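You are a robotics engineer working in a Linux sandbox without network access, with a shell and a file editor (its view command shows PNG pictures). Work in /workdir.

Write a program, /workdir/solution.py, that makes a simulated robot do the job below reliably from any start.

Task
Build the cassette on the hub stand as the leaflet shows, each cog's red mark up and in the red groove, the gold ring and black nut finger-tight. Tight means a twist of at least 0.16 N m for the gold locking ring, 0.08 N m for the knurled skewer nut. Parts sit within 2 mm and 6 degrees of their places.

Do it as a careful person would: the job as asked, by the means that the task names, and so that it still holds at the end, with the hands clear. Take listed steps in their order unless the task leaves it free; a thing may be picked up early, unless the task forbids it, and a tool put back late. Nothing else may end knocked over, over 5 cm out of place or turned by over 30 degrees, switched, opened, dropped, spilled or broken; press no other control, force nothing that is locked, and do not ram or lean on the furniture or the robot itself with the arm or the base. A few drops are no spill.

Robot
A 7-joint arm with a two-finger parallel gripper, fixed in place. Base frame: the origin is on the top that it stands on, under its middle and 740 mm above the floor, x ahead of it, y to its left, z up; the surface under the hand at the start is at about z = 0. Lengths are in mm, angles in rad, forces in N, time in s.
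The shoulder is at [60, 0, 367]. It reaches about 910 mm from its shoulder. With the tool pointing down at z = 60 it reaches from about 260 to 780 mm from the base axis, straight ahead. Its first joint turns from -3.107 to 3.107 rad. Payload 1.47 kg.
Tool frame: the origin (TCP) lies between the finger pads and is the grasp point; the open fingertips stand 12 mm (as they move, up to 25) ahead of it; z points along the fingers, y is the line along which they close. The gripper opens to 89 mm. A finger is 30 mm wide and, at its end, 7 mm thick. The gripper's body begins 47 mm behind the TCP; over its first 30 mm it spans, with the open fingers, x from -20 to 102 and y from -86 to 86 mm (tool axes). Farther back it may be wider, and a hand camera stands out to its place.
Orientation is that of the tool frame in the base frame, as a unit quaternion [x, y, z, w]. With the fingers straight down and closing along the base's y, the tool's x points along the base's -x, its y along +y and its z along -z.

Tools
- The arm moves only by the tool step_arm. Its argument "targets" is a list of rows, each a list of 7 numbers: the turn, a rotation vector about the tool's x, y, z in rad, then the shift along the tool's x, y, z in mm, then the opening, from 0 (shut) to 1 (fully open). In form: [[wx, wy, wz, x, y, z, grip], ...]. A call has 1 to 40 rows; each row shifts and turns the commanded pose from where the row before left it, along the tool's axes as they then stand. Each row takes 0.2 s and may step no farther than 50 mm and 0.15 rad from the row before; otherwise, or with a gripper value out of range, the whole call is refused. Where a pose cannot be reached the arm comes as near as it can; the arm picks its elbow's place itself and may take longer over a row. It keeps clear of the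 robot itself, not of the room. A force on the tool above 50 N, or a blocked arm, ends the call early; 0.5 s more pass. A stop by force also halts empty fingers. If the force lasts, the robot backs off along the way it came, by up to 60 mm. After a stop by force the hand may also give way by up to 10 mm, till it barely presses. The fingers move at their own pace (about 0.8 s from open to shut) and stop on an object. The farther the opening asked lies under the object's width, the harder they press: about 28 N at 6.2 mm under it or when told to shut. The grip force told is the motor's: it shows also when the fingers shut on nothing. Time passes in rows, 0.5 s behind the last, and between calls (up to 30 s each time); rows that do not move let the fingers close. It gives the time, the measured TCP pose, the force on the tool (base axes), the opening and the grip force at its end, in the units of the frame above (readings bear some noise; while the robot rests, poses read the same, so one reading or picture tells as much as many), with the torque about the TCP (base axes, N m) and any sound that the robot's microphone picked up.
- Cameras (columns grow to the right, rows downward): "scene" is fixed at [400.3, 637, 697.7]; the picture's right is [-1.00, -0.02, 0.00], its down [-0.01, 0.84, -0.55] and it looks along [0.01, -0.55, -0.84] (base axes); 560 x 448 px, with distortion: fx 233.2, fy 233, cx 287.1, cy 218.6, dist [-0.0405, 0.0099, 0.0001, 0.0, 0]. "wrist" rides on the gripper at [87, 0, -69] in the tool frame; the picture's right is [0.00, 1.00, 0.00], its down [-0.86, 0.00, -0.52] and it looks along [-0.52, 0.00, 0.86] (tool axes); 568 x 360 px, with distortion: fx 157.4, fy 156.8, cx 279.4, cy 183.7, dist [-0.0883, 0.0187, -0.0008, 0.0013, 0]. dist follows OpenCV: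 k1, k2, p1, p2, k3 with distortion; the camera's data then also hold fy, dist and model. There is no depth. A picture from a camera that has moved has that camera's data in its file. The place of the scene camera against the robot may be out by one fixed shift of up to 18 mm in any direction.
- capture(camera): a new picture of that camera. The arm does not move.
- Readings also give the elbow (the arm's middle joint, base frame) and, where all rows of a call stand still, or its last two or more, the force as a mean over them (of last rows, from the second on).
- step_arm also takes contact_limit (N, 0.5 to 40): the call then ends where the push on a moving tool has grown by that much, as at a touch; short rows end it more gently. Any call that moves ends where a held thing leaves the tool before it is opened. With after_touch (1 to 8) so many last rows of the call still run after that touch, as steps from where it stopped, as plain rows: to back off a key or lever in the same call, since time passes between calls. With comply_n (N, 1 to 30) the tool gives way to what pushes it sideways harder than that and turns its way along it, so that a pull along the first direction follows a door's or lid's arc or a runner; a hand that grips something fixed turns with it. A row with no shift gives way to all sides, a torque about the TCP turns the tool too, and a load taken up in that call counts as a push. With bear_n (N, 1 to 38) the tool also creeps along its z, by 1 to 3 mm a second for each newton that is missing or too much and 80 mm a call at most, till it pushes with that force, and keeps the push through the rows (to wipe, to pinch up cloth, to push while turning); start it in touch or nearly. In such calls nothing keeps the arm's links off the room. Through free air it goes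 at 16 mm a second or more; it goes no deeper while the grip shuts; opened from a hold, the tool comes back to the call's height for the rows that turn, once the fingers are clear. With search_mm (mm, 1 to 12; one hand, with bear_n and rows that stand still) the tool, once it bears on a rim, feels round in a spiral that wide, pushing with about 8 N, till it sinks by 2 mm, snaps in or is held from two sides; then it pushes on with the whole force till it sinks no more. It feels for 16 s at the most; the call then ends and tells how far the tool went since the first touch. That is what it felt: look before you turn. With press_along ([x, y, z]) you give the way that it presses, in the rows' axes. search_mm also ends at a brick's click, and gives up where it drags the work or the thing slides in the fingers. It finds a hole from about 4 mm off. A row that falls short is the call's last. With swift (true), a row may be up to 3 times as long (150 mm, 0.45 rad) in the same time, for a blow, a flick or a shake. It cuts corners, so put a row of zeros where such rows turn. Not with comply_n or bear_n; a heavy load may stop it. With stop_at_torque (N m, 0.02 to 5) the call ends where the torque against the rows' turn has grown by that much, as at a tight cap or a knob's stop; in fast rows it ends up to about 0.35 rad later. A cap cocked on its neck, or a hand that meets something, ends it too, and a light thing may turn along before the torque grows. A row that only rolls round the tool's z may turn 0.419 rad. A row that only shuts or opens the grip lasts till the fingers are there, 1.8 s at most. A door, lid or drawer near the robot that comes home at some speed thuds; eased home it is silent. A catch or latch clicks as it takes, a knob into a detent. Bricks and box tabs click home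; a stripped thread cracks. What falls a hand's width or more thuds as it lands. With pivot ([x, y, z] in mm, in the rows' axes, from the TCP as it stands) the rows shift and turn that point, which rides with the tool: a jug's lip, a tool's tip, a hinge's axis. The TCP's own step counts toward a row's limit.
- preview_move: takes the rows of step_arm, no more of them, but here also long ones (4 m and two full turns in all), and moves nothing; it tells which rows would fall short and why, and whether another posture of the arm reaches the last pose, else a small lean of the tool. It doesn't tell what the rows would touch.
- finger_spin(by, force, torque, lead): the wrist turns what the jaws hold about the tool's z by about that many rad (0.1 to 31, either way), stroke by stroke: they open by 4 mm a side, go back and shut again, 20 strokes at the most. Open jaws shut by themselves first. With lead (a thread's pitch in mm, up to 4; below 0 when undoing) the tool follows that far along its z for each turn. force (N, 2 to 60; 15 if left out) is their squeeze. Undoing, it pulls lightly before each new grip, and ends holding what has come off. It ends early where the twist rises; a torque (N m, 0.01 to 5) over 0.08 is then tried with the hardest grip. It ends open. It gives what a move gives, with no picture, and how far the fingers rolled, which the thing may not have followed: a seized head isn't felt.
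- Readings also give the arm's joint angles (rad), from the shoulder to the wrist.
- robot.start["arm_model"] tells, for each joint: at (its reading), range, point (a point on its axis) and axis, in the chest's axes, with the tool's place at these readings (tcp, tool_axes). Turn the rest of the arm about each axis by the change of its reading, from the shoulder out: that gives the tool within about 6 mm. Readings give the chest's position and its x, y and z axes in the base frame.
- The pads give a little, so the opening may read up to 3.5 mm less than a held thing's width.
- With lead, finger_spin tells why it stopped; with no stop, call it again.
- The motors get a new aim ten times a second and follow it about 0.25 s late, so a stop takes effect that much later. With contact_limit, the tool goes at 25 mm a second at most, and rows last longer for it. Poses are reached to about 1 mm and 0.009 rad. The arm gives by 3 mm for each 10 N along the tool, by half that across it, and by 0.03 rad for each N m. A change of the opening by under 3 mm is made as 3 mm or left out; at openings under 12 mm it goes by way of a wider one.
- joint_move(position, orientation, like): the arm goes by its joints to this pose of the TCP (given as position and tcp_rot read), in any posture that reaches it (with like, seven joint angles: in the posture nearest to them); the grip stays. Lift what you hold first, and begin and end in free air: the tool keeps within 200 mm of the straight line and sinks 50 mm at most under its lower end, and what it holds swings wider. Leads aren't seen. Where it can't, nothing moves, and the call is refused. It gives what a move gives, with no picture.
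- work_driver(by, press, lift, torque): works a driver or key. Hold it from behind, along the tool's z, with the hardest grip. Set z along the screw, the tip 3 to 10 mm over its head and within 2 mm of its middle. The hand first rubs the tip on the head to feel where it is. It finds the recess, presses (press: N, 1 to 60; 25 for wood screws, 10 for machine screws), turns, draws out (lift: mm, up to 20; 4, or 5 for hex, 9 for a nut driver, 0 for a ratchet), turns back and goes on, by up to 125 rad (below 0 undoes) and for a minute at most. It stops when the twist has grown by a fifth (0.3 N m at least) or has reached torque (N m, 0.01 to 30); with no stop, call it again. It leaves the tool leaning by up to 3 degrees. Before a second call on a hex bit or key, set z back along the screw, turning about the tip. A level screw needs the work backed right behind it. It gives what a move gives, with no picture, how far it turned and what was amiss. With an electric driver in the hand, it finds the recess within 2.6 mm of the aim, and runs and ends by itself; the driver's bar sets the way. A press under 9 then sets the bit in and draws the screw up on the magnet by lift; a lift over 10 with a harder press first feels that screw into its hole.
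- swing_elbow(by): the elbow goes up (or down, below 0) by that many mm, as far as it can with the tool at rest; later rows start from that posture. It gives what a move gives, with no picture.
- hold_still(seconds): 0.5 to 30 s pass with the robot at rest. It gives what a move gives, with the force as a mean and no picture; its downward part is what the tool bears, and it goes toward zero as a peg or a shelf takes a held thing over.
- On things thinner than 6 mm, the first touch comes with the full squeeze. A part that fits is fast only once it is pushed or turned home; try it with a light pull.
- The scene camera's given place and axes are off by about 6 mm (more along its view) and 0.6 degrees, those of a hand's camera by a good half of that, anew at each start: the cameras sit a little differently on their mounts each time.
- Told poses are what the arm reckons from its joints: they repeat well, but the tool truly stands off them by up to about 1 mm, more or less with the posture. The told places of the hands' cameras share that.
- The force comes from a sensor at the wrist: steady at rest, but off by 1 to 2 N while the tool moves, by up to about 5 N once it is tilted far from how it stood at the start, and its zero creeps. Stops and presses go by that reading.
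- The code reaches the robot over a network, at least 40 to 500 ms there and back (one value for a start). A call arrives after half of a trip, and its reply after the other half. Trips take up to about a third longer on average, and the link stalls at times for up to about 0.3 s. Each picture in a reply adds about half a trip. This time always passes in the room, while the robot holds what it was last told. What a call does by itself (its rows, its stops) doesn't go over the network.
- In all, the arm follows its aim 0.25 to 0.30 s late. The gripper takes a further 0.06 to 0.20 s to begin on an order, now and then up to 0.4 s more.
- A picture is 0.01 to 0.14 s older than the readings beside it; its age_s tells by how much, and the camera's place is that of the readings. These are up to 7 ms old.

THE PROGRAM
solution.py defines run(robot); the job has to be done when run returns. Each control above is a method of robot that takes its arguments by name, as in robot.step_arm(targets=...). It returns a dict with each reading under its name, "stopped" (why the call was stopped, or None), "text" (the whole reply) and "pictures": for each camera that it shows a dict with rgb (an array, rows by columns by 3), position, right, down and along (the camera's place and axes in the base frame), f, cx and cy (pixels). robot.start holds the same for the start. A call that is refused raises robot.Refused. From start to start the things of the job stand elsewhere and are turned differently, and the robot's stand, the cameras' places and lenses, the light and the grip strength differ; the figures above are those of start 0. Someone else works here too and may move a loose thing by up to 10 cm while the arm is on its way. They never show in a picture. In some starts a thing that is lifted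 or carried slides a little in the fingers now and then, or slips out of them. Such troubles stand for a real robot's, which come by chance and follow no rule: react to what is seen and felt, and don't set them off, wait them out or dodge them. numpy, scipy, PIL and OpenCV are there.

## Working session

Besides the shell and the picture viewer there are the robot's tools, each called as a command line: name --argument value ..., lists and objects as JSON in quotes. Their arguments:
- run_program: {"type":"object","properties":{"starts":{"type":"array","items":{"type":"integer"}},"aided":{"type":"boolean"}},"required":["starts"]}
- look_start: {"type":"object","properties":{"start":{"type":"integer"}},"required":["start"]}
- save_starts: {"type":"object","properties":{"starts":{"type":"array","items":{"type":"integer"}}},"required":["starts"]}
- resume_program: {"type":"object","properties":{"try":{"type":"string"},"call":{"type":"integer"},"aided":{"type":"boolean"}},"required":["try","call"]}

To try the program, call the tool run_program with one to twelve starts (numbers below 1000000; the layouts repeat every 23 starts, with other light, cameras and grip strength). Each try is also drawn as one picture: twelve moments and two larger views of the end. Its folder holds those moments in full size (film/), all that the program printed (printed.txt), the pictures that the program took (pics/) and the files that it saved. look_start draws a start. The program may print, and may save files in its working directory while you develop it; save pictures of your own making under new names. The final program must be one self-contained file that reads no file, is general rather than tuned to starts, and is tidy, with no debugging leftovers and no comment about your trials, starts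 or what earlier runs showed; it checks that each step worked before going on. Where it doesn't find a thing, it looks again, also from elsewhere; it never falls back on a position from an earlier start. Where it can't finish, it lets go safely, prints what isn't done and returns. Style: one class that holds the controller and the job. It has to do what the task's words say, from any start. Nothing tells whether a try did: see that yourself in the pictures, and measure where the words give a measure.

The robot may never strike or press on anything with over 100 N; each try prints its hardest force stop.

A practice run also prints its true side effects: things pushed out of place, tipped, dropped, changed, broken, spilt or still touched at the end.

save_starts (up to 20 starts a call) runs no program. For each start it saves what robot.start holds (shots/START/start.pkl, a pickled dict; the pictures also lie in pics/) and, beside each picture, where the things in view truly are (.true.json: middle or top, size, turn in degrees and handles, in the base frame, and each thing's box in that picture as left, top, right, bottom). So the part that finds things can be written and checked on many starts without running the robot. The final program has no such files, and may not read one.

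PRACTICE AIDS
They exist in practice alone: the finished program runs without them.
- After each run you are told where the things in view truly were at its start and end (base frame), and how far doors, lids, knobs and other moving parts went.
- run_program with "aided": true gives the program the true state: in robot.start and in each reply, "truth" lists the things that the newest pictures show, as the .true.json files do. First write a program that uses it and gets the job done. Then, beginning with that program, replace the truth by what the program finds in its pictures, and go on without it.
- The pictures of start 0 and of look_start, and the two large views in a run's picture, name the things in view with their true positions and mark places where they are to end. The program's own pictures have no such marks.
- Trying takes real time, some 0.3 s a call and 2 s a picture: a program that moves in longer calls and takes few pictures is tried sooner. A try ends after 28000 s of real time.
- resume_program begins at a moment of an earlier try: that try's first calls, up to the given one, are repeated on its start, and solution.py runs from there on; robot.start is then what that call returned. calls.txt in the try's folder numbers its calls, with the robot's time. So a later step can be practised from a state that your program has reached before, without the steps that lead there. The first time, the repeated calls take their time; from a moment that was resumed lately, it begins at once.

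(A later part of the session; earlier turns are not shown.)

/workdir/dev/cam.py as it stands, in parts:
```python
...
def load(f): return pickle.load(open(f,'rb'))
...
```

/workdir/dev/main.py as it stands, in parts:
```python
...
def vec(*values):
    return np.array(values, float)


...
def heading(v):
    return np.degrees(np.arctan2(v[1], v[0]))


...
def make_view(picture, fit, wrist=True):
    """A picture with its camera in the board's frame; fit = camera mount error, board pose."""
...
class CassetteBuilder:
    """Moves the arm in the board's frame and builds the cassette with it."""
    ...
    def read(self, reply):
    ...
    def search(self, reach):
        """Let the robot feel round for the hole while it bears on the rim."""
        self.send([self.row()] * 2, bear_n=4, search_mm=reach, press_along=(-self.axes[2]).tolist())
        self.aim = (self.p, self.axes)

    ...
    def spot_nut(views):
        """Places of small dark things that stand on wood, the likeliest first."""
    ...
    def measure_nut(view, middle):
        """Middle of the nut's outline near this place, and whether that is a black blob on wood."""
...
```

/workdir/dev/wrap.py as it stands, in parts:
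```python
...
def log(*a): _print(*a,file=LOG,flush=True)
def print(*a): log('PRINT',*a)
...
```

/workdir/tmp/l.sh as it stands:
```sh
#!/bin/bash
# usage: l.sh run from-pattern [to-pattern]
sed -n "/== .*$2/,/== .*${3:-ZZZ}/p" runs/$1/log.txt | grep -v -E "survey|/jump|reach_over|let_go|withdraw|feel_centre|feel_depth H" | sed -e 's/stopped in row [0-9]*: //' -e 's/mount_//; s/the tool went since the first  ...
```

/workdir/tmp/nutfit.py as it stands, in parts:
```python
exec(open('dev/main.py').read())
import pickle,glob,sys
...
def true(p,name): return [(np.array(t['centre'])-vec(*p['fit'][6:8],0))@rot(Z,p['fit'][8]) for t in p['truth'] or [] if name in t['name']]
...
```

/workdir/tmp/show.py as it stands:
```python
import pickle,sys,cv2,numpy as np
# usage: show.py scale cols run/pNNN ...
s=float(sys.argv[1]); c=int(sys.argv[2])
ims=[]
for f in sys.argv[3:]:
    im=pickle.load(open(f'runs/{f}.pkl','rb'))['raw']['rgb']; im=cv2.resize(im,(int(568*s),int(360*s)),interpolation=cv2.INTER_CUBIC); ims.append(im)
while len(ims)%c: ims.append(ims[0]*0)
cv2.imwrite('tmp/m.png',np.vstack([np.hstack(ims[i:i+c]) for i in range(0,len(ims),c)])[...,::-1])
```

```bash
cd /workdir && tmp/l.sh 031_start102 "gold ring" | cut -c1-130
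```

```text
== the gold ring
337 638s track/grip P(0.2 79.6 259.5) e(0.2 -0.4 -0.5) F(-0.1 -0.7 -0.4) g 88.3 
MOVE (0.01 0.15 -0.02)
341 646s take/feel P(-94.9 70.0 46.1) e(0.1 -0.0 -0.4) F(0.1 -0.8 -0.3) g 49.6 
342 648s take/grip P(-94.9 69.9 46.3) e(0.1 -0.1 -0.2) F(-0.0 -0.9 -0.1) g 38.8 
343 651s carry H(1.0 0.1 225.8) e(1.0 0.1 -0.2) F(0.1 -0.6 -0.3) g 38.8 
 TRUE gold locking ring (0.6 1.1 223.0) yaw 9.8 tilt 0 [218.0, 228.0] mine (1.0 0.1 225.8)
OFFSET (0.6 0.3)
349 661s ring H(-0.5 -0.7 181.4) e(-0.4 -0.7 0.4) F(-0.0 -0.8 -0.1) g 38.8 
350 663s ring/feel H(-0.1 0.1 172.9) F(-0.0 -0.3 0.1) g 38.8 STOP
352 664s screw P(-0.2 191.5 192.4) e(-0.2 -0.4 0.7) F(-0.0 -0.7 -0.4) T-0.01 q7 0.2 g 46.7 
353 666s screw P(-0.7 191.4 192.1) e(-0.7 -0.5 0.4) F(-0.6 -0.4 -0.3) T0.00 q7 -1.3 g 50.0 
354 668s stroke/grip P(0.4 191.8 192.4) e(0.4 -0.1 0.7) F(0.6 -0.6 0.8) T0.00 q7 -1.2 g 38.8 
355 671s stroke P(0.6 192.6 191.5) e(0.6 0.7 0.4) F(1.7 2.7 0.9) T0.03 q7 2.6 g 38.8 
356 675s screw P(-0.5 192.0 191.0) e(-0.5 0.1 -0.1) F(-0.2 -0.5 -0.6) T0.00 q7 -2.5 g 48.8 
357 676s stroke/grip P(0.4 192.0 191.4) e(0.4 0.1 0.3) F(1.2 0.7 -0.2) T0.01 q7 -2.5 g 39.1 
358 680s stroke P(0.3 192.1 190.5) e(0.3 0.2 0.3) F(1.2 2.4 1.2) T0.04 q7 2.5 g 39.1 
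359 684s screw P(0.3 192.1 189.1) e(0.3 0.2 -1.1) F(-0.1 -0.5 -0.5) T0.00 q7 -2.5 g 48.8 
360 684s screw P(-0.6 191.2 190.4) e(-0.4 -0.6 -0.8) F(-0.1 -0.4 -0.4) T0.00 q7 -2.5 g 48.8 
361 686s stroke/grip P(-0.3 192.3 190.7) e(-0.1 0.5 -0.5) F(-0.3 1.4 -0.1) T-0.03 q7 -2.5 g 39.1 
362 690s stroke P(-0.5 191.5 189.8) e(-0.3 -0.3 -0.5) F(-0.4 0.7 2.6) T0.04 q7 2.5 g 39.1 
363 694s screw P(-0.7 191.7 189.2) e(-0.5 -0.0 -1.1) F(-0.3 -0.7 -0.6) T0.00 q7 -2.5 g 48.8 
364 695s screw P(0.7 191.2 190.5) e(0.4 -0.7 -0.7) F(-0.0 -0.3 -0.3) T0.00 q7 -2.5 g 48.8 
365 697s stroke/grip P(0.2 192.1 190.2) e(-0.1 0.3 -1.0) F(-0.5 -0.1 -0.0) T0.01 q7 -2.5 g 39.1 
366 700s stroke P(0.2 192.1 189.2) e(-0.1 0.3 -1.2) F(-2.3 1.3 2.9) T0.03 q7 2.5 g 39.1 
367 704s screw P(-0.1 192.1 188.1) e(-0.4 0.2 -2.3) F(-0.1 -0.7 -0.6) T0.00 q7 -2.5 g 48.8 
368 705s screw P(0.3 191.7 190.4) e(-0.1 -0.0 -1.7) F(-0.0 -0.5 -0.4) T0.00 q7 -2.5 g 48.8 
369 707s stroke/grip P(0.4 192.0 190.4) e(-0.0 0.2 -1.7) F(-0.0 -0.3 -0.2) T-0.03 q7 -2.5 g 39.1 
370 710s stroke P(0.1 192.0 189.5) e(-0.3 0.3 -1.7) F(-3.2 1.6 2.6) T0.03 q7 2.5 g 39.1 
371 715s screw P(0.8 191.3 188.5) e(0.4 -0.5 -2.7) F(0.3 -0.6 0.0) T-0.01 q7 -2.5 g 49.2 
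372 716s screw P(-0.4 192.3 189.8) e(-0.2 0.1 -2.8) F(-0.0 -0.4 -0.3) T-0.01 q7 -2.5 g 49.2 
373 718s stroke/grip P(-0.4 192.2 189.9) e(-0.2 -0.0 -2.7) F(-0.1 -0.9 -0.2) T0.01 q7 -2.5 g 39.1 
374 721s stroke P(-0.4 191.6 189.2) e(-0.3 -0.6 -2.6) F(-0.1 -0.7 -0.1) T0.00 q7 2.5 g 39.1 
375 725s screw P(-0.8 191.2 189.4) e(-0.6 -1.0 -2.4) F(-0.1 -0.6 0.3) T0.00 q7 -2.5 g 48.8 
376 726s screw P(0.1 191.7 189.4) e(-0.3 -1.0 -3.2) F(0.1 -0.7 -0.2) T-0.01 q7 -2.5 g 48.8 
377 727s screw P(-0.2 192.7 190.5) e(-0.5 -0.1 -2.8) F(-0.0 -0.5 -0.4) T0.00 q7 -2.5 g 48.8 
378 729s stroke/grip P(-0.4 192.4 190.4) e(-0.7 -0.4 -2.9) F(-0.9 -1.6 0.1) T-0.03 q7 -2.5 g 38.8 
379 732s stroke P(-0.2 191.9 189.6) e(-0.5 -0.9 -2.9) F(-2.1 -2.6 0.8) T0.02 q7 2.5 g 38.8 
380 736s screw P(0.1 191.6 189.2) e(-0.2 -1.2 -3.3) F(0.1 -0.5 0.0) T0.00 q7 -2.5 g 49.2 
381 737s screw P(-0.2 192.1 189.7) e(-0.5 -0.9 -3.7) F(-0.2 -0.4 -0.4) T0.00 q7 -2.5 g 49.2 
382 738s screw P(0.7 192.3 190.9) e(0.3 -0.6 -3.0) F(-0.0 -0.5 -0.3) T0.00 q7 -2.5 g 49.2 
383 739s stroke/grip P(0.5 191.9 190.9) e(0.1 -1.0 -3.0) F(0.9 -1.8 -0.3) T0.02 q7 -2.5 g 38.8 
384 743s stroke P(0.7 192.8 189.7) F(0.3 -0.8 0.5) T-0.08 q7 2.5 g 39.1 STOP the torque grew by the amount asked; =M
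385 747s screw P(0.3 192.7 189.4) e(-0.4 -0.1 -0.3) F(-0.0 -0.6 -0.2) T0.00 q7 -2.5 g 49.2 
386 748s screw P(0.5 192.1 190.6) e(-0.0 -0.1 0.1) F(0.5 -0.6 -0.1) T0.00 q7 -2.5 g 49.2 
387 750s stroke/grip P(1.0 193.8 193.5) F(-0.3 -0.9 2.8) T-0.01 q7 -2.5 g 31.5 STOP the held thing left the tool; =M
388 751s screw P(0.9 194.1 193.2) e(-0.1 0.3 -0.3) F(0.0 -0.9 -0.3) T0.00 q7 -2.8 g 48.8 
389 752s screw P(0.8 192.5 191.0) e(0.5 0.2 -0.6) F(0.1 -0.3 0.1) T0.00 q7 -2.8 g 48.5 
390 754s stroke/grip P(1.4 192.9 193.2) e(1.1 0.6 1.6) F(0.1 -0.2 2.6) T0.00 q7 -2.8 g 31.9 
391 755s screw P(0.5 192.5 191.1) e(0.2 0.3 -0.5) F(0.1 -0.8 -0.2) T0.00 q7 -2.8 g 48.8 
392 756s stroke/grip P(1.4 192.6 193.1) e(1.1 0.3 1.5) F(0.2 -1.0 2.1) T0.00 q7 -2.8 g 31.9 
393 758s screw P(0.6 191.7 191.1) e(0.2 -0.5 -0.5) F(-0.0 -0.4 -0.3) T0.00 q7 -2.8 g 48.8 
394 759s stroke/grip P(1.7 192.1 193.2) e(1.3 -0.2 1.6) F(0.1 -0.6 1.8) T-0.02 q7 -2.8 g 31.5 
395 760s screw P(0.4 192.5 191.2) e(0.1 0.3 -0.4) F(-0.1 -0.7 -0.1) T0.00 q7 -2.8 g 48.8 
396 761s stroke/grip P(1.4 192.5 193.4) e(1.1 0.2 1.8) F(0.1 -1.0 2.0) T-0.01 q7 -2.8 g 31.5 
397 763s screw P(0.3 192.0 190.9) e(-0.1 -0.2 -0.7) F(0.2 -0.4 -0.1) T0.00 q7 -2.8 g 48.8 
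398 768s stroke/grip P(1.5 192.2 193.1) e(1.1 -0.1 1.5) F(0.0 -0.7 3.4) T0.00 q7 -2.8 g 31.5 
399 770s screw P(0.6 192.0 190.8) e(0.2 -0.2 -0.8) F(0.1 -0.7 -0.2) T0.00 q7 -2.8 g 48.5 
400 775s stroke/grip P(1.4 192.0 193.2) e(1.0 -0.3 1.6) F(0.2 -0.8 3.0) T0.00 q7 -2.8 g 31.5 
401 777s screw P(0.3 192.3 191.1) e(-0.1 0.1 -0.5) F(-0.0 -0.7 -0.1) T0.00 q7 -2.8 g 48.5 
402 778s stroke/grip P(1.2 192.3 193.0) e(0.8 0.0 1.4) F(0.1 -1.0 2.0) T-0.01 q7 -2.8 g 31.5 
403 779s screw P(0.6 191.8 191.3) e(0.2 -0.4 -0.3) F(0.2 -0.8 0.7) T0.00 q7 -2.8 g 49.6 
404 780s screw P(0.1 192.7 190.2) e(0.2 0.4 -0.9) F(0.2 -0.9 -0.3) T0.00 q7 -2.8 g 49.6 
405 781s stroke/grip P(1.3 192.3 193.1) e(1.3 -0.0 2.0) F(-0.2 -1.0 2.6) T-0.02 q7 -2.8 g 32.5 
406 783s screw P(0.1 192.0 190.9) e(0.1 -0.3 -0.2) F(0.1 -0.8 -0.1) T0.00 q7 -2.8 g 49.6 
407 789s stroke/grip P(1.0 191.9 193.2) e(1.0 -0.4 2.1) F(0.0 -0.7 3.0) T0.00 q7 -2.8 g 32.5 
PRINT Stopped: the gold ring does not get tight. Not done: the gold ring, the skewer nut
```

```bash
cd /workdir && grep "press_home/feel" runs/031_*/log.txt | cut -c10-100 | awk 'NR%2==0'; tmp/l.sh 031_start109 "gold ring" "skewer" | cut -c1-110 | tail -32; grep -n "def screw" -A32 dev/main_v1.py; grep -n "self.screw" -B3 -A2 dev/main_v1.py
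```

```text
start101/log.txt:334 783s press_home/feel P(0.1 191.9 187.4)  F(0.3 -0.3 1.5)  g 40.3 STOP
start102/log.txt:334 634s press_home/feel P(-0.1 192.0 188.2)  F(-0.2 -1.1 0.4)  g 40.5 STO
start103/log.txt:342 752s press_home/feel P(-0.4 191.9 187.8)  F(0.5 -0.1 1.2)  g 40.3 STOP
start106/log.txt:332 715s press_home/feel P(-0.3 191.2 187.8)  F(-0.7 0.2 1.5)  g 40.5 STOP
start107/log.txt:337 677s press_home/feel P(-0.1 192.1 186.9)  F(0.0 -0.5 0.8)  g 40.3 STOP
start108/log.txt:335 660s press_home/feel P(-0.6 191.7 187.9)  F(0.2 -0.2 1.3)  g 40.5 STOP
start109/log.txt:333 676s press_home/feel P(0.1 192.5 187.0)  F(0.2 -0.3 1.2)  g 40.5 STOP
start111/log.txt:347 705s press_home/feel P(0.3 191.8 187.6)  F(0.5 -0.2 0.7)  g 40.5 STOP
367 748s stroke P(0.1 191.6 187.7) e(-0.1 -0.3 -1.4) F(-1.0 -2.4 0.6) T0.04 q7 2.7 g 39.1 
368 752s screw P(0.1 192.5 187.2) e(-0.2 0.6 -1.9) F(0.2 -0.3 0.2) T0.01 q7 -2.7 g 49.2 
369 753s screw P(0.4 192.0 188.8) e(0.2 0.5 -1.8) F(0.3 0.0 0.0) T0.02 q7 -2.7 g 49.2 
370 755s stroke/grip P(0.1 191.6 188.9) e(-0.1 0.2 -1.7) F(0.2 -0.4 0.4) T0.02 q7 -2.7 g 38.8 
371 758s stroke P(-0.1 191.9 187.8) e(-0.3 0.4 -1.9) F(0.5 0.3 0.2) T0.03 q7 2.7 g 38.8 
372 763s screw P(0.0 192.2 187.6) e(-0.2 0.7 -2.1) F(0.2 -0.1 0.2) T0.02 q7 -2.7 g 49.2 
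373 764s screw P(0.3 191.9 188.4) e(0.2 0.7 -2.5) F(0.2 -0.0 -0.1) T0.02 q7 -2.7 g 49.2 
374 765s screw P(0.4 191.7 189.4) e(0.5 0.5 -2.1) F(0.3 -0.3 -0.1) T0.02 q7 -2.7 g 49.2 
375 766s stroke/grip P(0.4 191.6 189.4) e(0.4 0.4 -2.1) F(0.2 -0.3 0.1) T0.02 q7 -2.7 g 39.1 
376 770s stroke P(0.1 191.8 188.4) e(0.1 0.5 -2.2) F(1.2 2.7 -0.3) T0.04 q7 2.7 g 39.1 
377 774s screw P(0.0 191.3 187.8) e(0.1 0.0 -2.8) F(0.6 -0.2 0.3) T0.01 q7 -2.7 g 49.2 
378 775s screw P(0.2 191.5 188.9) e(0.2 -0.2 -2.8) F(0.5 -0.0 0.1) T0.01 q7 -2.7 g 49.2 
379 777s stroke/grip P(0.1 191.8 188.9) e(0.1 0.0 -2.8) F(0.5 0.1 0.3) T0.01 q7 -2.7 g 38.8 
380 782s stroke P(0.1 191.8 187.9) e(0.1 0.0 -2.9) F(0.6 0.1 0.2) T0.00 q7 2.7 g 38.8 
381 786s screw P(0.4 191.6 187.5) e(0.4 -0.1 -3.3) F(0.7 -0.1 0.0) T0.02 q7 -2.7 g 49.2 
382 787s screw P(0.1 192.4 188.6) e(0.4 0.5 -3.5) F(0.4 -0.0 0.0) T0.01 q7 -2.7 g 49.2 
383 788s screw P(-0.3 191.6 189.6) e(0.1 0.1 -2.9) F(0.1 0.2 -0.1) T0.02 q7 -2.7 g 49.2 
384 789s stroke/grip P(-0.2 192.0 189.6) e(0.1 0.5 -2.9) F(0.2 0.4 0.1) T0.02 q7 -2.7 g 39.1 
385 793s stroke P(-0.0 191.3 188.8) F(0.5 0.3 0.1) T-0.12 q7 1.4 g 39.1 STOP the torque grew by the amount ask
386 794s stroke P(-0.0 191.3 188.8) e(0.0 0.0 0.0) F(0.5 -0.4 0.1) T0.17 q7 1.6 g 39.1 
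387 795s stroke P(0.0 191.5 188.7) e(0.0 0.2 -0.1) F(0.3 0.2 0.6) T0.08 q7 1.7 g 39.1 
388 796s stroke P(-0.1 191.1 188.7) e(-0.0 -0.2 -0.0) F(0.5 -0.2 0.2) T0.19 q7 1.8 g 38.8 
389 798s stroke P(-0.0 191.3 188.7) e(0.0 0.0 -0.0) F(0.4 0.2 0.5) T0.18 q7 1.9 g 39.1 
390 799s stroke P(-0.1 191.5 188.7) e(-0.0 0.1 -0.0) F(0.5 -0.0 0.4) T0.23 q7 2.0 g 39.1 
391 800s stroke P(-0.1 191.2 188.6) e(-0.1 -0.1 -0.1) F(0.4 -0.3 0.1) T0.28 q7 2.1 g 39.1 
392 802s screw P(0.0 191.5 188.7) e(0.0 0.2 0.0) F(0.3 0.0 0.4) T0.01 q7 0.2 g 49.2 
393 804s stroke/grip P(-0.1 191.5 188.8) e(-0.0 0.1 0.1) F(0.4 -0.1 0.7) T0.03 q7 0.2 g 39.1 
394 805s stroke P(0.0 191.4 188.7) F(0.8 -0.1 0.0) T-0.15 q7 0.2 g 38.8 STOP the torque grew by the amount ask
395 806s stroke P(-0.1 191.5 188.7) e(-0.1 0.1 0.0) F(0.2 -0.3 0.2) T0.29 q7 0.3 g 39.1 
 TRUE twelve (0.5 -1.0 161.0) yaw -1.4 tilt 0 [159.0, 164.0] mine (-1.3 0.1 170.0)
 TRUE gold locking ring (0.5 -1.0 163.0) yaw 122.6 tilt 0 [158.0, 168.0] mine (-1.3 0.1 170.0)
== the skewer nut
560:    def screw(self, width, torque, height, lowest):
561-        """Run the part under the open fingers down its thread until it takes this torque."""
562-        back = -np.pi / 2
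563-        for _ in range(16):
564-            self.opening = width + 10
565-            self.send([self.row()] + self.roll(back))
566-            place, axes = at_height(HUB, max(height, lowest + PITCH)), down(heading(self.aim[1][:, 0]))
567-            if norm(self.p - place) > 1.1 or self.p[2] < lowest + PITCH - 0.5:
568-                self.arrive((place, axes, 5))
569-            slack = self.twist
570-            self.opening = width - 7
571-            turn = WRIST_END - self.joints[6]
572-            stopped = self.send([self.row()] + self.roll(turn, PITCH), stop_at_torque=0.6 * torque)
573-            if abs(self.gap - width) > 2:
574-                raise RuntimeError("the fingers slid off")
575-            for _ in range(8 * stopped):
576-                if slack - self.twist >= torque:
577-                    return
578-                self.send(self.roll(0.06) + [self.row()])
579-            height -= PITCH * turn / (2 * np.pi)
580-            back = -WRIST_END - self.joints[6]
581-        raise RuntimeError("it does not get tight")
582-
583-    def fit_lockring(self):
584-        self.pick_lying(LOCKRING, 0, 0, 39, 18.5)
585-        self.carry(181)
586-        self.feel(*self.over_hub(0, 0, 165), 1, 3)
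587-        self.screw(39, 0.24, self.floor + 3, self.floor + 0.5)
588-        self.let_go()
589-
590-    def spot_nut(self, views):
591-        """Places of small dark things that stand on wood, the likeliest first."""
592-        places = (vec(0, 110, 10) + grid(340, 2)).reshape(341, 341, 3)[65:270]
584-        self.pick_lying(LOCKRING, 0, 0, 39, 18.5)
585-        self.carry(181)
586-        self.feel(*self.over_hub(0, 0, 165), 1, 3)
587:        self.screw(39, 0.24, self.floor + 3, self.floor + 0.5)
588-        self.let_go()
589-
--
668-        self.feel(*self.over_hub(0, 0, 170), 1.5, 2.5)
669-        if abs(self.part()[2] - 180) > 1.5:
670-            self.search(6)
671:        self.screw(19, 0.13, 209, 203)
672-        self.let_go()
673-
```

```bash
cd /workdir && for s in 101 103 106 107 108 111; do echo $s; grep -E " stroke(/grip)? " runs/031_start$s/log.txt | sed -e 's/.*stroke\(.grip\)* P([^ ]* [^ ]* \([^ ]*\)).*F([^ ]* [^ ]* \([^ ]*\)) T\([^ ]*\) q7 \([^ ]*\) g \([^ ]*\).*/\2,F\3,T\4,q\5,g\6/' | head -22 | tr '\n' ' '; echo; done
```

```text
101
190.9,F0.3,T-0.03,q-1.3,g38.9 190.0,F3.3,T0.01,q2.6,g38.9 190.5,F0.7,T-0.01,q-2.5,g39.2 189.6,F3.6,T0.01,q2.5,g38.9 189.1,F0.8,T0.00,q-2.5,g38.9 188.1,F1.8,T0.02,q2.5,g38.9 189.2,F0.5,T-0.01,q-2.5,g38.9 188.0,F3.0,T0.02,q2.5,g38.9 190.0,F0.5,T-0.02,q-2.5,g38.9 188.9,F1.0,T0.01,q2.5,g38.9 189.3,F0.2,T-0.01,q-2.5,g38.9 188.5,F2.5,T0.01,q2.5,g38.9 190.3,F1.1,T-0.03,q-2.5,g39.2 189.4,F3.4,T0.01,q2.5,g39.2 189.9,F0.2,T0.00,q-2.5,g39.2 188.8,F2.7,T0.08,q2.5,g39.2 192.2,F2.8,T-0.02,q-2.5,g32.6 192.3,F3.3,T-0.03,q-2.8,g31.8 192.4,F3.8,T-0.02,q-2.8,g31.8 192.4,F2.8,T-0.02,q-2.8,g32.6 192.3,F1.9,T-0.01,q-2.8,g32.6 192.4,F3.1,T-0.03,q-2.8,g32.6 
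103
191.1,F0.8,T0.00,q-1.6,g38.8 190.2,F0.9,T0.02,q2.7,g38.8 190.4,F0.9,T0.01,q-2.7,g39.1 189.3,F3.1,T0.04,q2.7,g39.1 189.7,F1.1,T-0.01,q-2.7,g38.8 188.7,F0.6,T0.02,q2.7,g38.8 190.0,F0.8,T0.01,q-2.7,g39.1 188.9,F0.7,T0.04,q2.7,g39.1 189.7,F0.8,T-0.01,q-2.7,g39.1 188.8,F3.2,T0.03,q2.7,g39.1 190.6,F0.8,T-0.01,q-2.7,g38.8 189.4,F2.8,T0.04,q2.7,g38.8 189.8,F1.0,T0.00,q-2.6,g39.1 188.6,F0.8,T0.00,q2.7,g39.1 189.8,F0.8,T0.00,q-2.7,g39.1 189.0,F1.3,T-0.19,q1.8,g39.1 189.0,F1.2,T0.23,q1.9,g39.1 192.6,F2.6,T-0.01,q-0.1,g31.9 192.6,F3.3,T0.03,q-2.7,g31.9 192.3,F4.2,T0.00,q-2.8,g31.9 192.4,F3.3,T0.00,q-2.8,g31.9 192.5,F3.2,T0.01,q-2.8,g31.9 
106
191.6,F0.3,T0.00,q-1.7,g38.8 190.7,F0.4,T-0.02,q2.7,g38.8 190.4,F0.7,T-0.02,q-2.6,g39.2 189.6,F0.4,T0.00,q2.6,g39.2 189.9,F0.7,T0.00,q-2.7,g39.2 188.9,F3.9,T0.03,q2.7,g39.2 189.7,F0.5,T-0.01,q-2.7,g39.2 188.2,F0.8,T0.01,q2.6,g38.8 189.8,F0.7,T0.00,q-2.7,g39.2 188.9,F1.4,T0.01,q2.6,g39.2 190.4,F0.9,T0.02,q-2.7,g39.2 189.3,F3.5,T0.03,q2.6,g39.2 189.5,F1.0,T0.00,q-2.6,g39.2 188.5,F1.0,T0.02,q2.6,g39.2 192.8,F3.1,T0.01,q-2.7,g32.3 189.7,F0.8,T0.03,q-2.8,g38.8 189.1,F0.8,T-0.04,q1.3,g39.2 189.1,F1.8,T0.09,q1.4,g39.2 189.1,F1.8,T0.12,q1.5,g38.8 189.1,F0.7,T0.12,q1.7,g38.8 189.1,F1.5,T0.11,q1.8,g38.8 189.0,F1.1,T0.19,q1.9,g38.8 
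107
191.0,F-0.1,T-0.01,q-1.2,g38.9 190.6,F2.6,T0.02,q2.6,g38.9 190.1,F0.0,T0.01,q-2.5,g38.9 189.2,F2.6,T0.02,q2.5,g38.9 189.4,F-0.1,T-0.03,q-2.5,g38.9 189.1,F2.6,T0.02,q2.5,g38.9 189.1,F3.0,T0.02,q2.6,g38.9 189.3,F-0.0,T-0.02,q-2.5,g39.2 188.3,F-0.1,T0.02,q2.5,g39.2 188.2,F0.0,T-0.01,q2.6,g39.2 189.7,F-0.1,T-0.02,q-2.5,g39.2 189.1,F2.5,T0.03,q2.5,g39.2 189.4,F-0.2,T-0.03,q-2.5,g39.2 188.5,F0.0,T0.02,q2.5,g39.2 188.7,F-0.1,T0.00,q-2.5,g39.2 188.1,F0.1,T0.01,q2.5,g39.2 188.0,F0.2,T-0.03,q2.6,g39.2 189.3,F0.3,T0.01,q-2.5,g39.2 188.4,F0.1,T0.11,q2.5,g39.2 188.4,F0.1,T0.12,q2.6,g39.2 191.8,F3.6,T-0.02,q-2.5,g32.0 191.7,F2.9,T-0.01,q-2.8,g32.0 
108
190.9,F0.5,T-0.01,q-1.4,g38.7 190.2,F0.7,T0.02,q2.7,g38.7 191.1,F0.6,T-0.02,q-2.7,g39.2 189.8,F0.9,T0.03,q2.7,g39.2 190.2,F0.8,T0.00,q-2.7,g38.7 188.9,F0.4,T0.02,q2.7,g38.7 189.7,F0.6,T-0.01,q-2.7,g39.2 188.4,F0.8,T0.03,q2.7,g39.2 190.3,F0.6,T-0.03,q-2.7,g39.2 189.1,F0.5,T0.01,q2.7,g38.7 190.2,F0.7,T-0.01,q-2.7,g39.2 188.9,F1.2,T0.01,q2.7,g39.2 190.4,F0.8,T-0.03,q-2.7,g39.2 189.3,F1.2,T-0.01,q2.7,g39.2 189.7,F0.7,T0.00,q-2.7,g39.2 188.9,F1.0,T-0.14,q1.4,g38.7 188.9,F0.7,T0.17,q1.5,g38.7 188.9,F0.6,T0.20,q1.6,g38.7 188.8,F0.8,T0.19,q1.7,g39.2 188.8,F0.7,T0.21,q1.9,g39.2 192.5,F3.0,T-0.02,q-0.1,g32.8 192.7,F3.9,T-0.01,q-2.8,g29.9 
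111
191.2,F0.0,T-0.05,q-1.6,g38.7 190.4,F1.2,T0.00,q2.7,g38.7 189.5,F0.1,T-0.02,q-2.7,g39.2 188.8,F0.0,T-0.03,q2.7,g39.2 190.0,F-0.1,T-0.03,q-2.6,g38.7 188.9,F1.9,T0.01,q2.7,g38.7 189.4,F0.6,T-0.01,q-2.7,g39.2 188.0,F1.3,T0.02,q2.7,g39.2 190.2,F0.1,T-0.01,q-2.7,g39.2 189.3,F3.2,T0.00,q2.7,g39.2 189.6,F0.4,T0.00,q-2.7,g39.2 188.7,F1.3,T0.00,q2.7,g38.7 189.3,F0.0,T-0.05,q-2.7,g39.2 188.4,F0.1,T0.02,q2.7,g39.2 190.4,F0.1,T-0.05,q-2.7,g38.7 189.1,F0.0,T-0.23,q1.3,g39.2 189.1,F-0.2,T0.31,q1.4,g39.2 192.5,F3.1,T-0.01,q-0.5,g31.9 192.5,F2.9,T-0.02,q-2.7,g31.9 192.6,F3.2,T-0.02,q-2.8,g31.7 192.5,F2.2,T-0.01,q-2.8,g32.3 192.7,F2.4,T-0.02,q-2.8,g31.7 
```

```bash
cd /workdir && tail -8 runs/031_start104/log.txt | cut -c1-170; tail -4 runs/031_start104/calls.txt | cut -c1-400; echo; tmp/l.sh 031_start105 "28-tooth" | cut -c1-150;  grep -n -i "refus" runs/031_start10[45]/calls.txt | cut -c1-500
```

```text
212 440s carry H(0.2 -0.4 221.9) e(0.2 -0.4 -0.1) F(0.5 -1.0 -0.8)  g 1.6 
PRINT Stopped: it found no way there; nothing moved. Not done: the 18-tooth cog, spacer 6, the 16-tooth cog, spacer 7, the 14-tooth cog, the 12-tooth cog, the gold ring, 
213 441s rise/feel H(0.1 -0.1 222.8) e(0.0 0.3 -0.1) F(0.7 -0.8 -0.8)  g 1.6 
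214 448s put_back P(-217.8 158.4 126.3) e(-0.4 0.4 -1.0) F(0.0 0.1 -1.3)  g 1.6 
215 450s put_back/feel P(-216.9 159.0 113.1)  F(0.2 -0.4 -0.8)  g 1.6 STOP
216 452s put_back/grip P(-217.7 158.7 113.1) e(-0.8 -0.3 0.0) F(0.3 -0.2 -0.2)  g 12.0 
217 453s put_back P(-218.1 157.6 148.1) e(-0.7 -0.4 0.1) F(0.5 0.1 -0.3)  g 12.0 
218 454s withdraw P(-218.5 157.6 240.5) e(-1.1 -0.4 0.5) F(0.3 -0.3 -0.4)  g 12.0 
215 450.2 s step_arm
216 451.5 s step_arm
217 452.7 s step_arm
218 454.2 s step_arm

== the 28-tooth cog
134 276s track/grip P(-0.1 79.0 260.3) e(-0.1 -1.0 0.3) F(-0.1 0.3 0.1) g 88.7 
MOVE (-0.24 0.43 -0.03)
138 286s take/feel P(-217.8 252.1 118.7) e(0.1 0.1 0.4) F(-0.2 0.4 0.3) g 19.7 
139 288s take/grip P(-218.2 252.2 118.5) e(-0.2 0.2 0.2) F(-0.2 0.7 0.2) g 1.7 
140 295s carry H(0.5 -0.4 221.7) e(0.4 -0.4 -0.5) F(-0.3 0.3 -0.9) g 1.7 
PRINT Stopped: it found no way there; nothing moved. Not done: the 28-tooth cog, spacer 3, the 24-tooth cog, spacer 4, the 21-tooth cog, spacer 5, the
141 297s rise/feel H(0.3 -0.5 223.0) e(-0.2 -0.1 0.3) F(-0.3 0.6 -0.8) g 1.7 
142 304s put_back P(-218.7 251.6 148.1) e(-0.4 -0.4 -0.4) F(-0.1 0.3 -1.1) g 1.7 
143 306s put_back/feel P(-218.6 251.9 134.7) F(-0.6 0.4 1.8) g 1.7 STOP
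144 308s put_back/grip P(-218.7 251.9 134.6) e(-0.1 -0.0 -0.1) F(-0.1 0.6 0.5) g 11.9 
145 309s put_back P(-218.5 251.7 182.1) e(-0.2 -0.3 -0.4) F(0.1 0.5 -0.1) g 11.9 
```

```bash
cd /workdir && tmp/l.sh 031_start100 "16-tooth" "spacer 7"; tmp/l.sh 031_start110 "18-tooth" "spacer 6"; tmp/l.sh 031_start105 "spacer 1" "32" | head -34
```

```text
== the 16-tooth cog
259 516s track/grip P(-0.2 80.3 260.1) e(-0.2 0.3 0.1) F(0.1 0.7 0.2) g 88.8 
MOVE (0.13 -0.08 0.02)
263 524s take/feel P(192.7 157.8 93.4) e(0.4 -0.2 0.1) F(0.5 0.2 0.4) g 19.9 
264 526s take/grip P(192.8 157.7 93.6) e(0.4 -0.3 0.3) F(0.3 0.2 0.4) g 1.7 
265 533s carry H(-0.2 0.5 222.9) e(-0.0 0.5 0.8) F(0.0 0.0 0.0) g 1.7 
 TRUE sixteen (-5.0 1.8 212.0) yaw 7.9 tilt 1 [210.0, 213.0] mine (0.1 0.0 212.7)
OFFSET (3.5 -2.7)
272 544s cog H(-0.1 -0.8 167.6) e(-0.0 -0.8 -0.2) F(0.5 0.1 0.0) g 2.0 
273 546s cog/feel H(0.1 -0.5 162.3) F(0.5 0.3 1.3) g 2.0 STOP
274 553s cog/search H(1.0 -0.5 160.7) F(-0.1 0.3 3.7) g 2.0 STOP : [1.7, -0.1, -2.0] it sank and bears again, or is held from two sides; =M
275 554s sinks/feel H(1.0 -0.4 160.3) F(0.6 0.0 2.1) g 2.0 STOP
== spacer 7
== the 18-tooth cog
206 456s track/grip P(0.4 80.1 259.9) e(0.4 0.1 -0.1) F(0.4 0.5 0.6) g 88.8 
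MOVE (0.17 0.19 0.00)
210 466s take/feel P(-217.3 158.1 97.7) e(0.3 0.1 0.1) F(0.8 0.7 0.2) g 20.0 
211 468s take/grip P(-217.9 158.1 97.6) e(-0.3 0.1 -0.0) F(1.0 0.6 0.4) g 1.6 
212 476s carry H(0.3 -0.5 221.9) e(0.4 -0.5 -0.1) F(1.5 -1.1 -4.4) g 1.6 
 TRUE eighteen (2.5 3.3 213.0) yaw -3.1 tilt 0 [211.0, 214.0] mine (-0.1 -0.3 212.2)
OFFSET (-1.1 -4.1)
219 490s cog H(-0.2 -0.1 169.2) e(-0.4 -0.2 1.5) F(1.2 -0.8 -4.5) g 1.6 
220 492s cog/feel H(-0.2 -0.3 162.4) F(1.3 -1.0 -3.0) g 2.0 STOP
221 500s cog/search H(-0.3 -0.1 160.8) F(1.4 -0.8 -0.8) g 2.0 STOP : [0.1, 0.3, -2.5] it sank and bears again, or is held from two sides; =M
222 501s sinks/feel H(-0.2 -0.5 160.9) F(1.7 -1.4 -2.0) g 2.0 STOP
== spacer 6
== spacer 1
14 23s track/grip P(0.3 79.8 259.5) e(0.3 -0.2 -0.5) F(-0.2 -0.1 -0.0) g 88.7 
MOVE (0.00 0.00 0.00)
18 33s take/feel P(-232.7 0.4 40.4) e(-0.5 0.4 -0.5) F(-0.1 0.4 -0.2) g 51.9 
19 34s take/grip P(-231.7 0.6 41.7) e(0.4 0.6 0.8) F(0.1 1.3 2.3) g 41.2 
20 39s carry H(-0.1 0.7 218.7) e(0.0 0.7 -0.8) F(0.0 0.0 -0.1) g 41.2 
 TRUE cog spacer (0.1 0.7 219.0) yaw -0.4 tilt 0 [217.0, 221.0] mine (-0.1 0.7 218.7)
OFFSET (0.4 0.2)
27 53s feel_depth/feel H(-0.2 2.2 164.3) F(-0.1 0.1 0.5) g 41.2 STOP
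DEPTH -0.2
28 55s spacer H(2.6 2.6 164.9) e(0.3 0.2 2.2) F(-1.0 -0.1 3.9) g 41.2 
29 57s spacer H(2.5 -0.7 164.1) e(0.2 1.9 1.2) F(0.1 1.9 2.8) g 41.2 
30 59s spacer H(-1.4 0.2 164.9) e(1.5 0.5 2.0) F(3.2 0.4 1.0) g 41.2 
31 60s rise/feel H(-3.9 0.1 170.2) e(-2.4 -0.1 -1.8) F(0.1 0.2 0.2) g 41.2 
 TRUE cog spacer (-3.9 0.3 170.0) yaw 0.6 tilt 3 [167.0, 172.0] mine (-3.9 0.1 170.2)
OFFSET (-0.0 -0.4)
38 75s feel_depth/feel H(-0.1 1.0 162.6) F(0.9 -2.4 -0.1) g 41.2 STOP
DEPTH -1.9
39 76s spacer H(3.2 3.8 166.5) e(0.9 1.3 3.8) F(-0.7 -1.1 4.8) g 41.2 
40 78s spacer H(1.5 -0.5 165.3) e(-0.7 2.1 0.8) F(-0.3 1.3 0.7) g 41.2 
41 80s spacer H(-1.7 1.1 167.3) e(1.2 1.1 2.8) F(3.6 -0.9 0.7) g 41.2 
42 82s rise/feel H(-3.9 1.3 169.8) e(-2.0 0.2 -2.2) F(0.0 -0.1 0.2) g 41.2 
PRINT Trouble with spacer 1: it does not go on
43 83s mount/grip H(-3.4 1.2 169.9) e(0.4 -0.1 0.1) F(0.1 -0.0 0.1) g 41.2 
44 85s rise/feel H(-3.2 1.3 197.8) e(0.2 0.1 0.3) F(-0.1 0.3 0.0) g 41.2 
45 90s put_back P(-230.4 -0.0 69.3) e(1.0 -0.0 -0.3) F(-0.1 0.3 0.4) g 41.2 
46 92s put_back/feel P(-229.5 0.5 45.4) F(-0.2 1.0 0.7) g 41.2 STOP
47 94s put_back/grip P(-230.2 -0.3 45.6) e(-0.7 -0.8 0.2) F(0.1 0.6 0.7) g 51.3 
48 95s put_back P(-232.9 0.3 64.8) e(-1.6 0.3 0.2) F(-0.3 0.3 0.3) g 51.3 
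51 102s track/grip P(-0.3 80.2 259.5) e(-0.3 0.2 -0.5) F(-0.1 0.3 0.2) g 88.7 
MOVE (-0.01 0.27 -0.05)
55 109s find P(130.0 90.3 259.7) e(-0.0 0.3 -0.3) F(0.1 -0.1 0.5) g 88.7 
57 112s find P(-129.9 89.8 260.1) e(0.1 -0.2 0.1) F(-0.2 0.1 0.2) g 88.7 
59 116s locate P(-200.2 19.6 124.9) e(-0.2 -0.4 -0.1) F(-0.3 0.1 0.1) g 88.7 
```

```bash
cd /workdir && cat > tmp/cogs.py <<'E'
import re,sys,glob,numpy as np
from collections import defaultdict
def V(s): return np.array([float(x) for x in s.split()])
A=defaultdict(list)
for pat in sys.argv[1:]:
  for r in sorted(glob.glob(f'runs/{pat}_*')):
    T=open(r+'/log.txt').read()
    for sec in T.split('== ')[1:]:
        name=sec.split('\n')[0]
        if 'tooth' not in name: continue
        n=int(name[4:6]); body=sec.split('let_go')[0]
        t=re.search(r'TRUE [a-z ]+ \((.*?)\) yaw (\S+) tilt (\S+) .*? mine \((.*?)\)',body); o=re.findall(r'OFFSET \((.*?)\)',body)
        c=re.findall(r'mount_cog/feel H\((.*?)\)',body); f=re.findall(r'sinks/feel H\((.*?)\)',body)
        if not o or not f: continue
        d,yaw=(V(t[1])-V(t[4]),float(t[2])) if t else (np.zeros(3),0); fin=V(f[-1]); ns=body.count('/search'); tw=body.count('twist_on')
        A[n].append((V(c[0])[2],fin[2],ns,yaw,*(d[:2]+V(o[0]))))
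        if abs(V(o[0])).max()>1.8 or abs(yaw)>2 or len(o)>1 or tw: print(r[-3:],n,'true',d.round(1),'yaw',yaw,'off',o,'c',[V(x)[2] for x in c],'fin',fin,'srch',ns,'tw',tw)
np.set_printoptions(suppress=True,linewidth=200)
for n,a in A.items():
    a=np.array(a); print(n,'first',np.sort(a[:,0]),'\n   final',np.sort(a[:,1]),'searches',int(a[:,2].sum()),'yaw med',np.median(a[:,3]),'err sd',a[:,4:].std(0).round(1))
E
python tmp/cogs.py 031 | sed 's/np.float64//g'
```

```text
100 16 true [-5.1  1.8 -0.7] yaw 7.9 off ['3.5 -2.7'] c [(162.3)] fin [  1.   -0.4 160.3] srch 1 tw 0
101 32 true [-0.6  1.  -0.4] yaw -0.1 off ['2.3 -1.5'] c [(163.7)] fin [  0.3  -2.4 129.6] srch 1 tw 0
101 24 true [2.  7.7 0.4] yaw -4.1 off ['-2.2 -6.6'] c [(162.5)] fin [  1.1   0.  146.6] srch 1 tw 0
104 28 true [ 1.2  5.2 -0.1] yaw -2.4 off ['-0.8 -6.1'] c [(162.7)] fin [ 4.000e-01 -1.000e-01  1.428e+02] srch 1 tw 0
110 18 true [2.6 3.6 0.8] yaw -3.1 off ['-1.1 -4.1'] c [(162.4)] fin [ -0.2  -0.5 160.9] srch 1 tw 0
32 first [159.  159.1 159.3 159.3 159.3 159.6 159.6 160.  163.7 163.7 164.  164.1] 
   final [128.4 129.2 129.6 129.6 129.7 129.9 129.9 130.1 130.1 130.2 130.5 130.6] searches 4 yaw med -0.2 err sd [0.6 0.6]
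28 first [158.8 159.1 159.7 159.8 160.2 162.  162.2 162.7 163.6 163.8 163.8] 
   final [141.5 142.8 142.8 143.1 143.6 143.9 144.4 145.1 145.2 145.4 145.4] searches 6 yaw med -0.2 err sd [0.3 0.8]
24 first [158.1 159.  159.2 159.3 159.6 159.9 160.1 162.5 163.5 163.7 164.1] 
   final [146.6 147.2 147.8 147.9 147.9 148.5 148.6 149.6 149.6 149.7 150.9] searches 4 yaw med -0.2 err sd [0.5 0.8]
21 first [158.5 159.1 159.3 159.4 159.7 159.9 160.  160.2 160.3 161.9 162.7] 
   final [151.7 152.6 152.8 152.8 153.1 153.2 153.3 153.3 153.4 153.5 153.7] searches 2 yaw med -0.2 err sd [0.4 0.7]
18 first [158.9 159.4 159.6 159.7 159.7 159.8 159.8 160.  162.  162.4] 
   final [156.3 157.6 157.7 158.3 158.5 158.7 158.8 158.8 159.1 160.9] searches 2 yaw med -0.15000000000000002 err sd [0.6 0.7]
16 first [159.6 160.1 160.2 160.2 160.3 160.3 160.5 162.3 165.4] 
   final [158.8 159.5 159.7 159.8 159.8 160.3 160.3 160.4 160.5] searches 2 yaw med -0.2 err sd [0.6 0.7]
14 first [158.3 158.8 159.1 159.1 159.2 159.4 159.6 159.7] 
   final [157.9 157.9 158.  158.1 158.1 158.2 158.4 159.7] searches 0 yaw med -0.25 err sd [0.7 0.8]
12 first [162.5 162.5 162.7 162.7 162.8 162.8 162.8 162.9] 
   final [162.5 162.5 162.6 162.6 162.7 162.7 162.7 162.9] searches 0 yaw med -0.35 err sd [0.4 0.9]
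```

```bash
cd /workdir && cat > tmp/spc.py <<'E'
import re,sys,glob,numpy as np
from collections import defaultdict
def V(s): return np.array([float(x) for x in s.split()])
np.set_printoptions(suppress=True,linewidth=200)
A=defaultdict(list)
for pat in sys.argv[1:]:
  for r in sorted(glob.glob(f'runs/{pat}_*')):
    T=open(r+'/log.txt').read()
    for sec in T.split('== ')[1:]:
        name=sec.split('\n')[0]
        if 'spacer' not in name: continue
        n=int(name[7]); body=sec.split('let_go')[0]
        o=re.findall(r'OFFSET \((.*?)\)',body); d=re.findall(r'DEPTH (\S+)',body); m=re.findall(r'mount_spacer H\((.*?)\)',body); f=re.findall(r'mount_spacer/feel H\((.*?)\)',body)
        if len(o)!=1 or not f or abs(V(o[0])).max()>2 or abs(float(d[0]))>1.5: print(r[-3:],n,o[:3],d[:3],m[2:3],f)
        if len(o)==1 and f: A[n].append((*V(m[2]),V(f[0])[2]))
for n,a in A.items():
    a=np.array(a); print(n,len(a),'mean',a.mean(0).round(1),'min',a.min(0),'max',a.max(0))
E
python tmp/spc.py 031
cat > tmp/t10.py <<'E'
__name__='x'
exec(open('tmp/nutfit.py').read())
P=[(f,pickle.load(open(f,'rb'))) for f in sorted(glob.glob('runs/031_start109/p[0-9]*.pkl'))]
P=[(f,p) for f,p in P if p['tag']=='the skewer nut']
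for f,p in P: print(f[-8:-4],p['by'],p['p'].round(),round(heading(p['R'][:,0])),[c.round(1) for c in true(p,'nut')])
F=[make_view(p['raw'],p['fit']) for f,p in P if p['by']=='find']
for i in range(0,len(F),2): print(CassetteBuilder.spot_nut(F[i:i+2])[:6].tolist())
E
python tmp/t10.py
```

```text
100 1 ['0.0 0.2', '0.2 -0.3'] ['0.5', '-1.4'] ['-1.4 0.3 164.4'] ['-0.7 0.7 161.4']
100 7 ['0.2 -1.1', '-0.9 -0.1', '-0.2 -0.3'] ['9.8', '9.2', '8.7'] ['2.7 -0.5 164.7'] []
103 2 ['0.2 0.7', '0.0 -0.6'] ['0.0', '0.3'] ['-1.3 0.0 164.6'] ['-0.2 0.3 158.4']
105 1 ['0.4 0.2', '-0.0 -0.4', '-1.1 0.3'] ['-0.2', '-1.9', '0.7'] ['-1.4 0.2 164.9'] ['-0.5 0.1 157.6']
109 4 ['0.7 -0.3'] ['-1.9'] ['0.4 -0.3 161.3'] ['0.4 0.1 148.0']
109 5 ['1.0 -0.2'] ['-2.1'] ['0.4 -0.3 161.9'] ['0.2 -0.1 152.5']
110 3 ['-0.1 0.2'] ['-2.0'] ['0.1 0.5 164.5'] ['0.2 0.4 162.0']
110 6 ['0.3 0.5', '0.3 0.3', '-0.1 -0.2'] ['7.8', '8.0', '-0.2'] ['3.8 -2.0 164.6'] []
111 2 ['0.0 0.4', '0.2 -0.6'] ['0.0', '0.7'] ['-1.6 0.7 164.6'] ['-0.3 1.0 156.5']
111 7 ['-0.9 -0.2'] ['1.7'] ['0.4 0.0 162.8'] ['0.3 0.2 157.4']
2 10 mean [ -0.6  -0.  163.8 148.6] min [ -1.2  -1.  162.2 136.3] max [ -0.1   0.5 164.8 159.1]
3 11 mean [  0.3   0.1 162.  146.9] min [  0.1  -0.1 160.5 140.8] max [  0.7   0.5 164.5 162. ]
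4 11 mean [  0.4  -0.1 161.7 148.8] min [  0.1  -0.6 160.4 145.3] max [  0.7   0.3 163.2 160.5]
5 11 mean [  0.4   0.1 161.6 152.1] min [  0.2  -0.3 160.7 150.4] max [  0.6   0.7 162.2 158.5]
6 9 mean [  0.3   0.1 161.4 155.4] min [  0.1  -0.2 160.7 154.9] max [  0.6   0.2 162.  155.9]
1 10 mean [ -0.5   0.1 163.5 147.2] min [ -1.2  -0.5 162.4 130.1] max [ -0.1   0.8 165.6 158.9]
7 8 mean [  0.3   0.1 161.7 158.2] min [  0.   -0.2 159.8 155.6] max [  0.6   0.3 162.8 159.5]
p401 track [  1.  80. 260.] -90 []
p405 find [130.  90. 260.] -90 []
p407 find [-129.   90.  260.] -90 []
p410 locate_nut [109. 200.  87.] 0 []
p414 locate_nut [-171.  242.   88.] -60 []
p418 locate_nut [158. 150.  87.] 20 []
p422 locate_nut [230. 245.  87.] -90 []
p428 track [  0.  80. 260.] -90 []
p432 find [130.  90. 259.] -90 []
p434 find [-129.   90.  260.] -90 []
p437 locate_nut [108. 200.  87.] 0 []
p441 locate_nut [221. 245.  86.] -90 []
p445 locate_nut [-185.  275.   87.] -90 []
p449 locate_nut [-171.  242.   87.] -60 []
p455 track [ -0.  80. 259.] -90 []
p459 find [130.  90. 260.] -90 []
p461 find [-129.   90.  260.] -90 []
p464 locate_nut [109. 200.  87.] 0 []
p468 locate_nut [-185.  275.   87.] -90 []
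p472 locate_nut [228. 245.  88.] -90 []
p478 track [ -0.  80. 260.] -90 []
p482 find [130.  90. 260.] -90 []
p484 find [-129.   90.  261.] -90 []
p487 locate_nut [109. 197.  87.] 0 []
p538 finish [  0. 192. 203.] 156 []
[[104.0, 200.0, 22.0], [-170.0, 240.0, 22.0], [158.0, 150.0, 22.0], [230.0, 240.0, 22.0], [174.0, 240.0, 22.0], [-192.0, 278.0, 22.0]]
[[104.0, 200.0, 22.0], [222.0, 240.0, 22.0], [-184.0, 280.0, 22.0], [-170.0, 240.0, 22.0]]
[[104.0, 200.0, 22.0], [-184.0, 280.0, 22.0], [228.0, 240.0, 22.0]]
[[104.0, 198.0, 22.0], [-192.0, 278.0, 22.0], [230.0, 240.0, 22.0], [-170.0, 240.0, 22.0], [174.0, 240.0, 22.0], [-222.0, 240.0, 22.0]]
```

```bash
cd /workdir && python tmp/show.py 1.2 2 031_start109/p410 031_start109/p487 && cat > tmp/t11.py <<'E'
__name__='x'
exec(open('tmp/nutfit.py').read().replace("open('dev/main.py').read()","open('dev/main.py').read().replace('return middle, contrast.max() > 0.62 and 9 < np.median(radius) < 13','return middle.round(1), round(contrast.max(),2), np.median(radius).round(1)')"))
for n,near in ((410,(104,200,22)),(437,(104,200,22)),(464,(104,200,22)),(487,(104,198,22)),(414,(-170,240,22)),(418,(158,150,22)),(422,(230,240,22))):
    p=pickle.load(open(f'runs/031_start109/p{n}.pkl','rb')); print(n,CassetteBuilder.measure_nut(make_view(p['raw'],p['fit']),vec(*near)))
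E
python tmp/t11.py; tmp/l.sh 031_start111 "spacer 2" "28" | tail -14;  tmp/l.sh 031_start111 "spacer 3" "24" | tail -7; tmp/l.sh 031_start110 "spacer 3" "24" | tail -8
```

```text
410 (array([104.1, 206.9,  22. ]), np.float32(0.52), np.float64(11.3))
437 (array([103.8, 206.8,  22. ]), np.float32(0.56), np.float64(11.3))
464 (array([104.2, 206.6,  22. ]), np.float32(0.6), np.float64(11.3))
487 (array([104.1, 206.7,  22. ]), np.float32(0.63), np.float64(11.2))
414 (array([-178.8,  236.1,   22. ]), np.float32(-0.02), np.float64(8.7))
418 (array([139.7, 153.3,  22. ]), np.float32(-0.0), np.float64(15.2))
422 (array([240. , 244.6,  22. ]), np.float32(0.0), np.float64(11.7))
70 146s spacer H(2.4 2.3 164.8) e(0.1 -0.1 2.1) F(-1.0 -0.1 3.3) g 41.1 
71 148s spacer H(1.7 -0.5 163.4) e(-0.6 2.0 0.6) F(-1.5 2.9 3.0) g 41.1 
72 150s spacer H(-1.6 0.7 164.6) e(1.3 0.8 1.8) F(3.9 -0.3 0.6) g 41.1 
73 152s rise/feel H(-3.2 0.2 170.3) e(-1.5 -0.5 -1.7) F(0.3 -0.2 -0.5) g 41.1 
 TRUE cog spacer (-3.2 1.1 170.0) yaw -0.3 tilt 3 [167.0, 173.0] mine (-3.2 0.2 170.3)
OFFSET (0.2 -0.6)
80 165s feel_depth/feel H(-0.8 2.6 165.2) F(0.4 -0.4 -0.1) g 41.1 STOP
DEPTH 0.7
81 167s spacer H(2.7 2.5 163.7) e(0.3 0.1 1.0) F(0.4 0.1 0.7) g 41.1 
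82 169s spacer H(2.6 0.2 162.6) e(0.3 2.7 0.9) F(-1.6 3.3 3.0) g 41.1 
83 171s spacer H(-0.5 0.8 162.1) e(2.4 0.2 0.4) F(5.5 -1.1 -2.6) g 41.1 
84 173s spacer H(-0.5 0.9 159.6) e(-0.4 0.0 0.5) F(1.3 -2.8 0.3) g 41.1 
85 174s spacer/feel H(-0.3 1.0 156.5) F(0.8 -0.9 -0.6) g 41.1 STOP
== the 28-tooth cog
DEPTH 0.5
125 260s spacer H(-1.8 3.0 164.6) e(0.3 0.6 1.9) F(0.4 -0.0 2.7) g 41.1 
126 262s spacer H(-1.9 -0.4 163.5) e(0.3 2.1 0.9) F(1.3 2.5 2.0) g 41.1 
127 263s spacer H(0.3 0.4 161.8) e(-2.7 0.4 -0.8) F(-2.7 -1.1 -0.7) g 41.1 
128 265s spacer H(0.6 0.3 160.4) e(0.6 -0.3 0.3) F(-0.3 -0.8 0.0) g 41.1 
129 267s spacer/feel H(0.2 0.5 155.6) F(0.4 -1.4 -0.5) g 41.1 STOP
== the 24-tooth cog
111 248s feel_depth/feel H(0.2 0.7 162.5) F(-0.1 -2.6 0.5) g 41.2 STOP
DEPTH -2.0
112 250s spacer H(-2.0 3.6 166.6) e(0.3 1.3 3.9) F(-1.3 -0.3 4.9) g 41.2 
113 252s spacer H(-2.6 -0.4 164.6) e(-0.3 2.2 0.0) F(0.1 1.1 1.1) g 41.2 
114 255s spacer H(0.1 0.5 164.5) e(-2.7 0.5 -0.1) F(-4.9 -1.4 1.8) g 41.2 
115 257s spacer H(0.3 0.5 163.5) e(0.5 0.0 1.4) F(1.1 -2.5 0.0) g 41.2 
116 258s spacer/feel H(0.2 0.4 162.0) F(0.2 -2.2 0.3) g 41.2 STOP
== the 24-tooth cog
```

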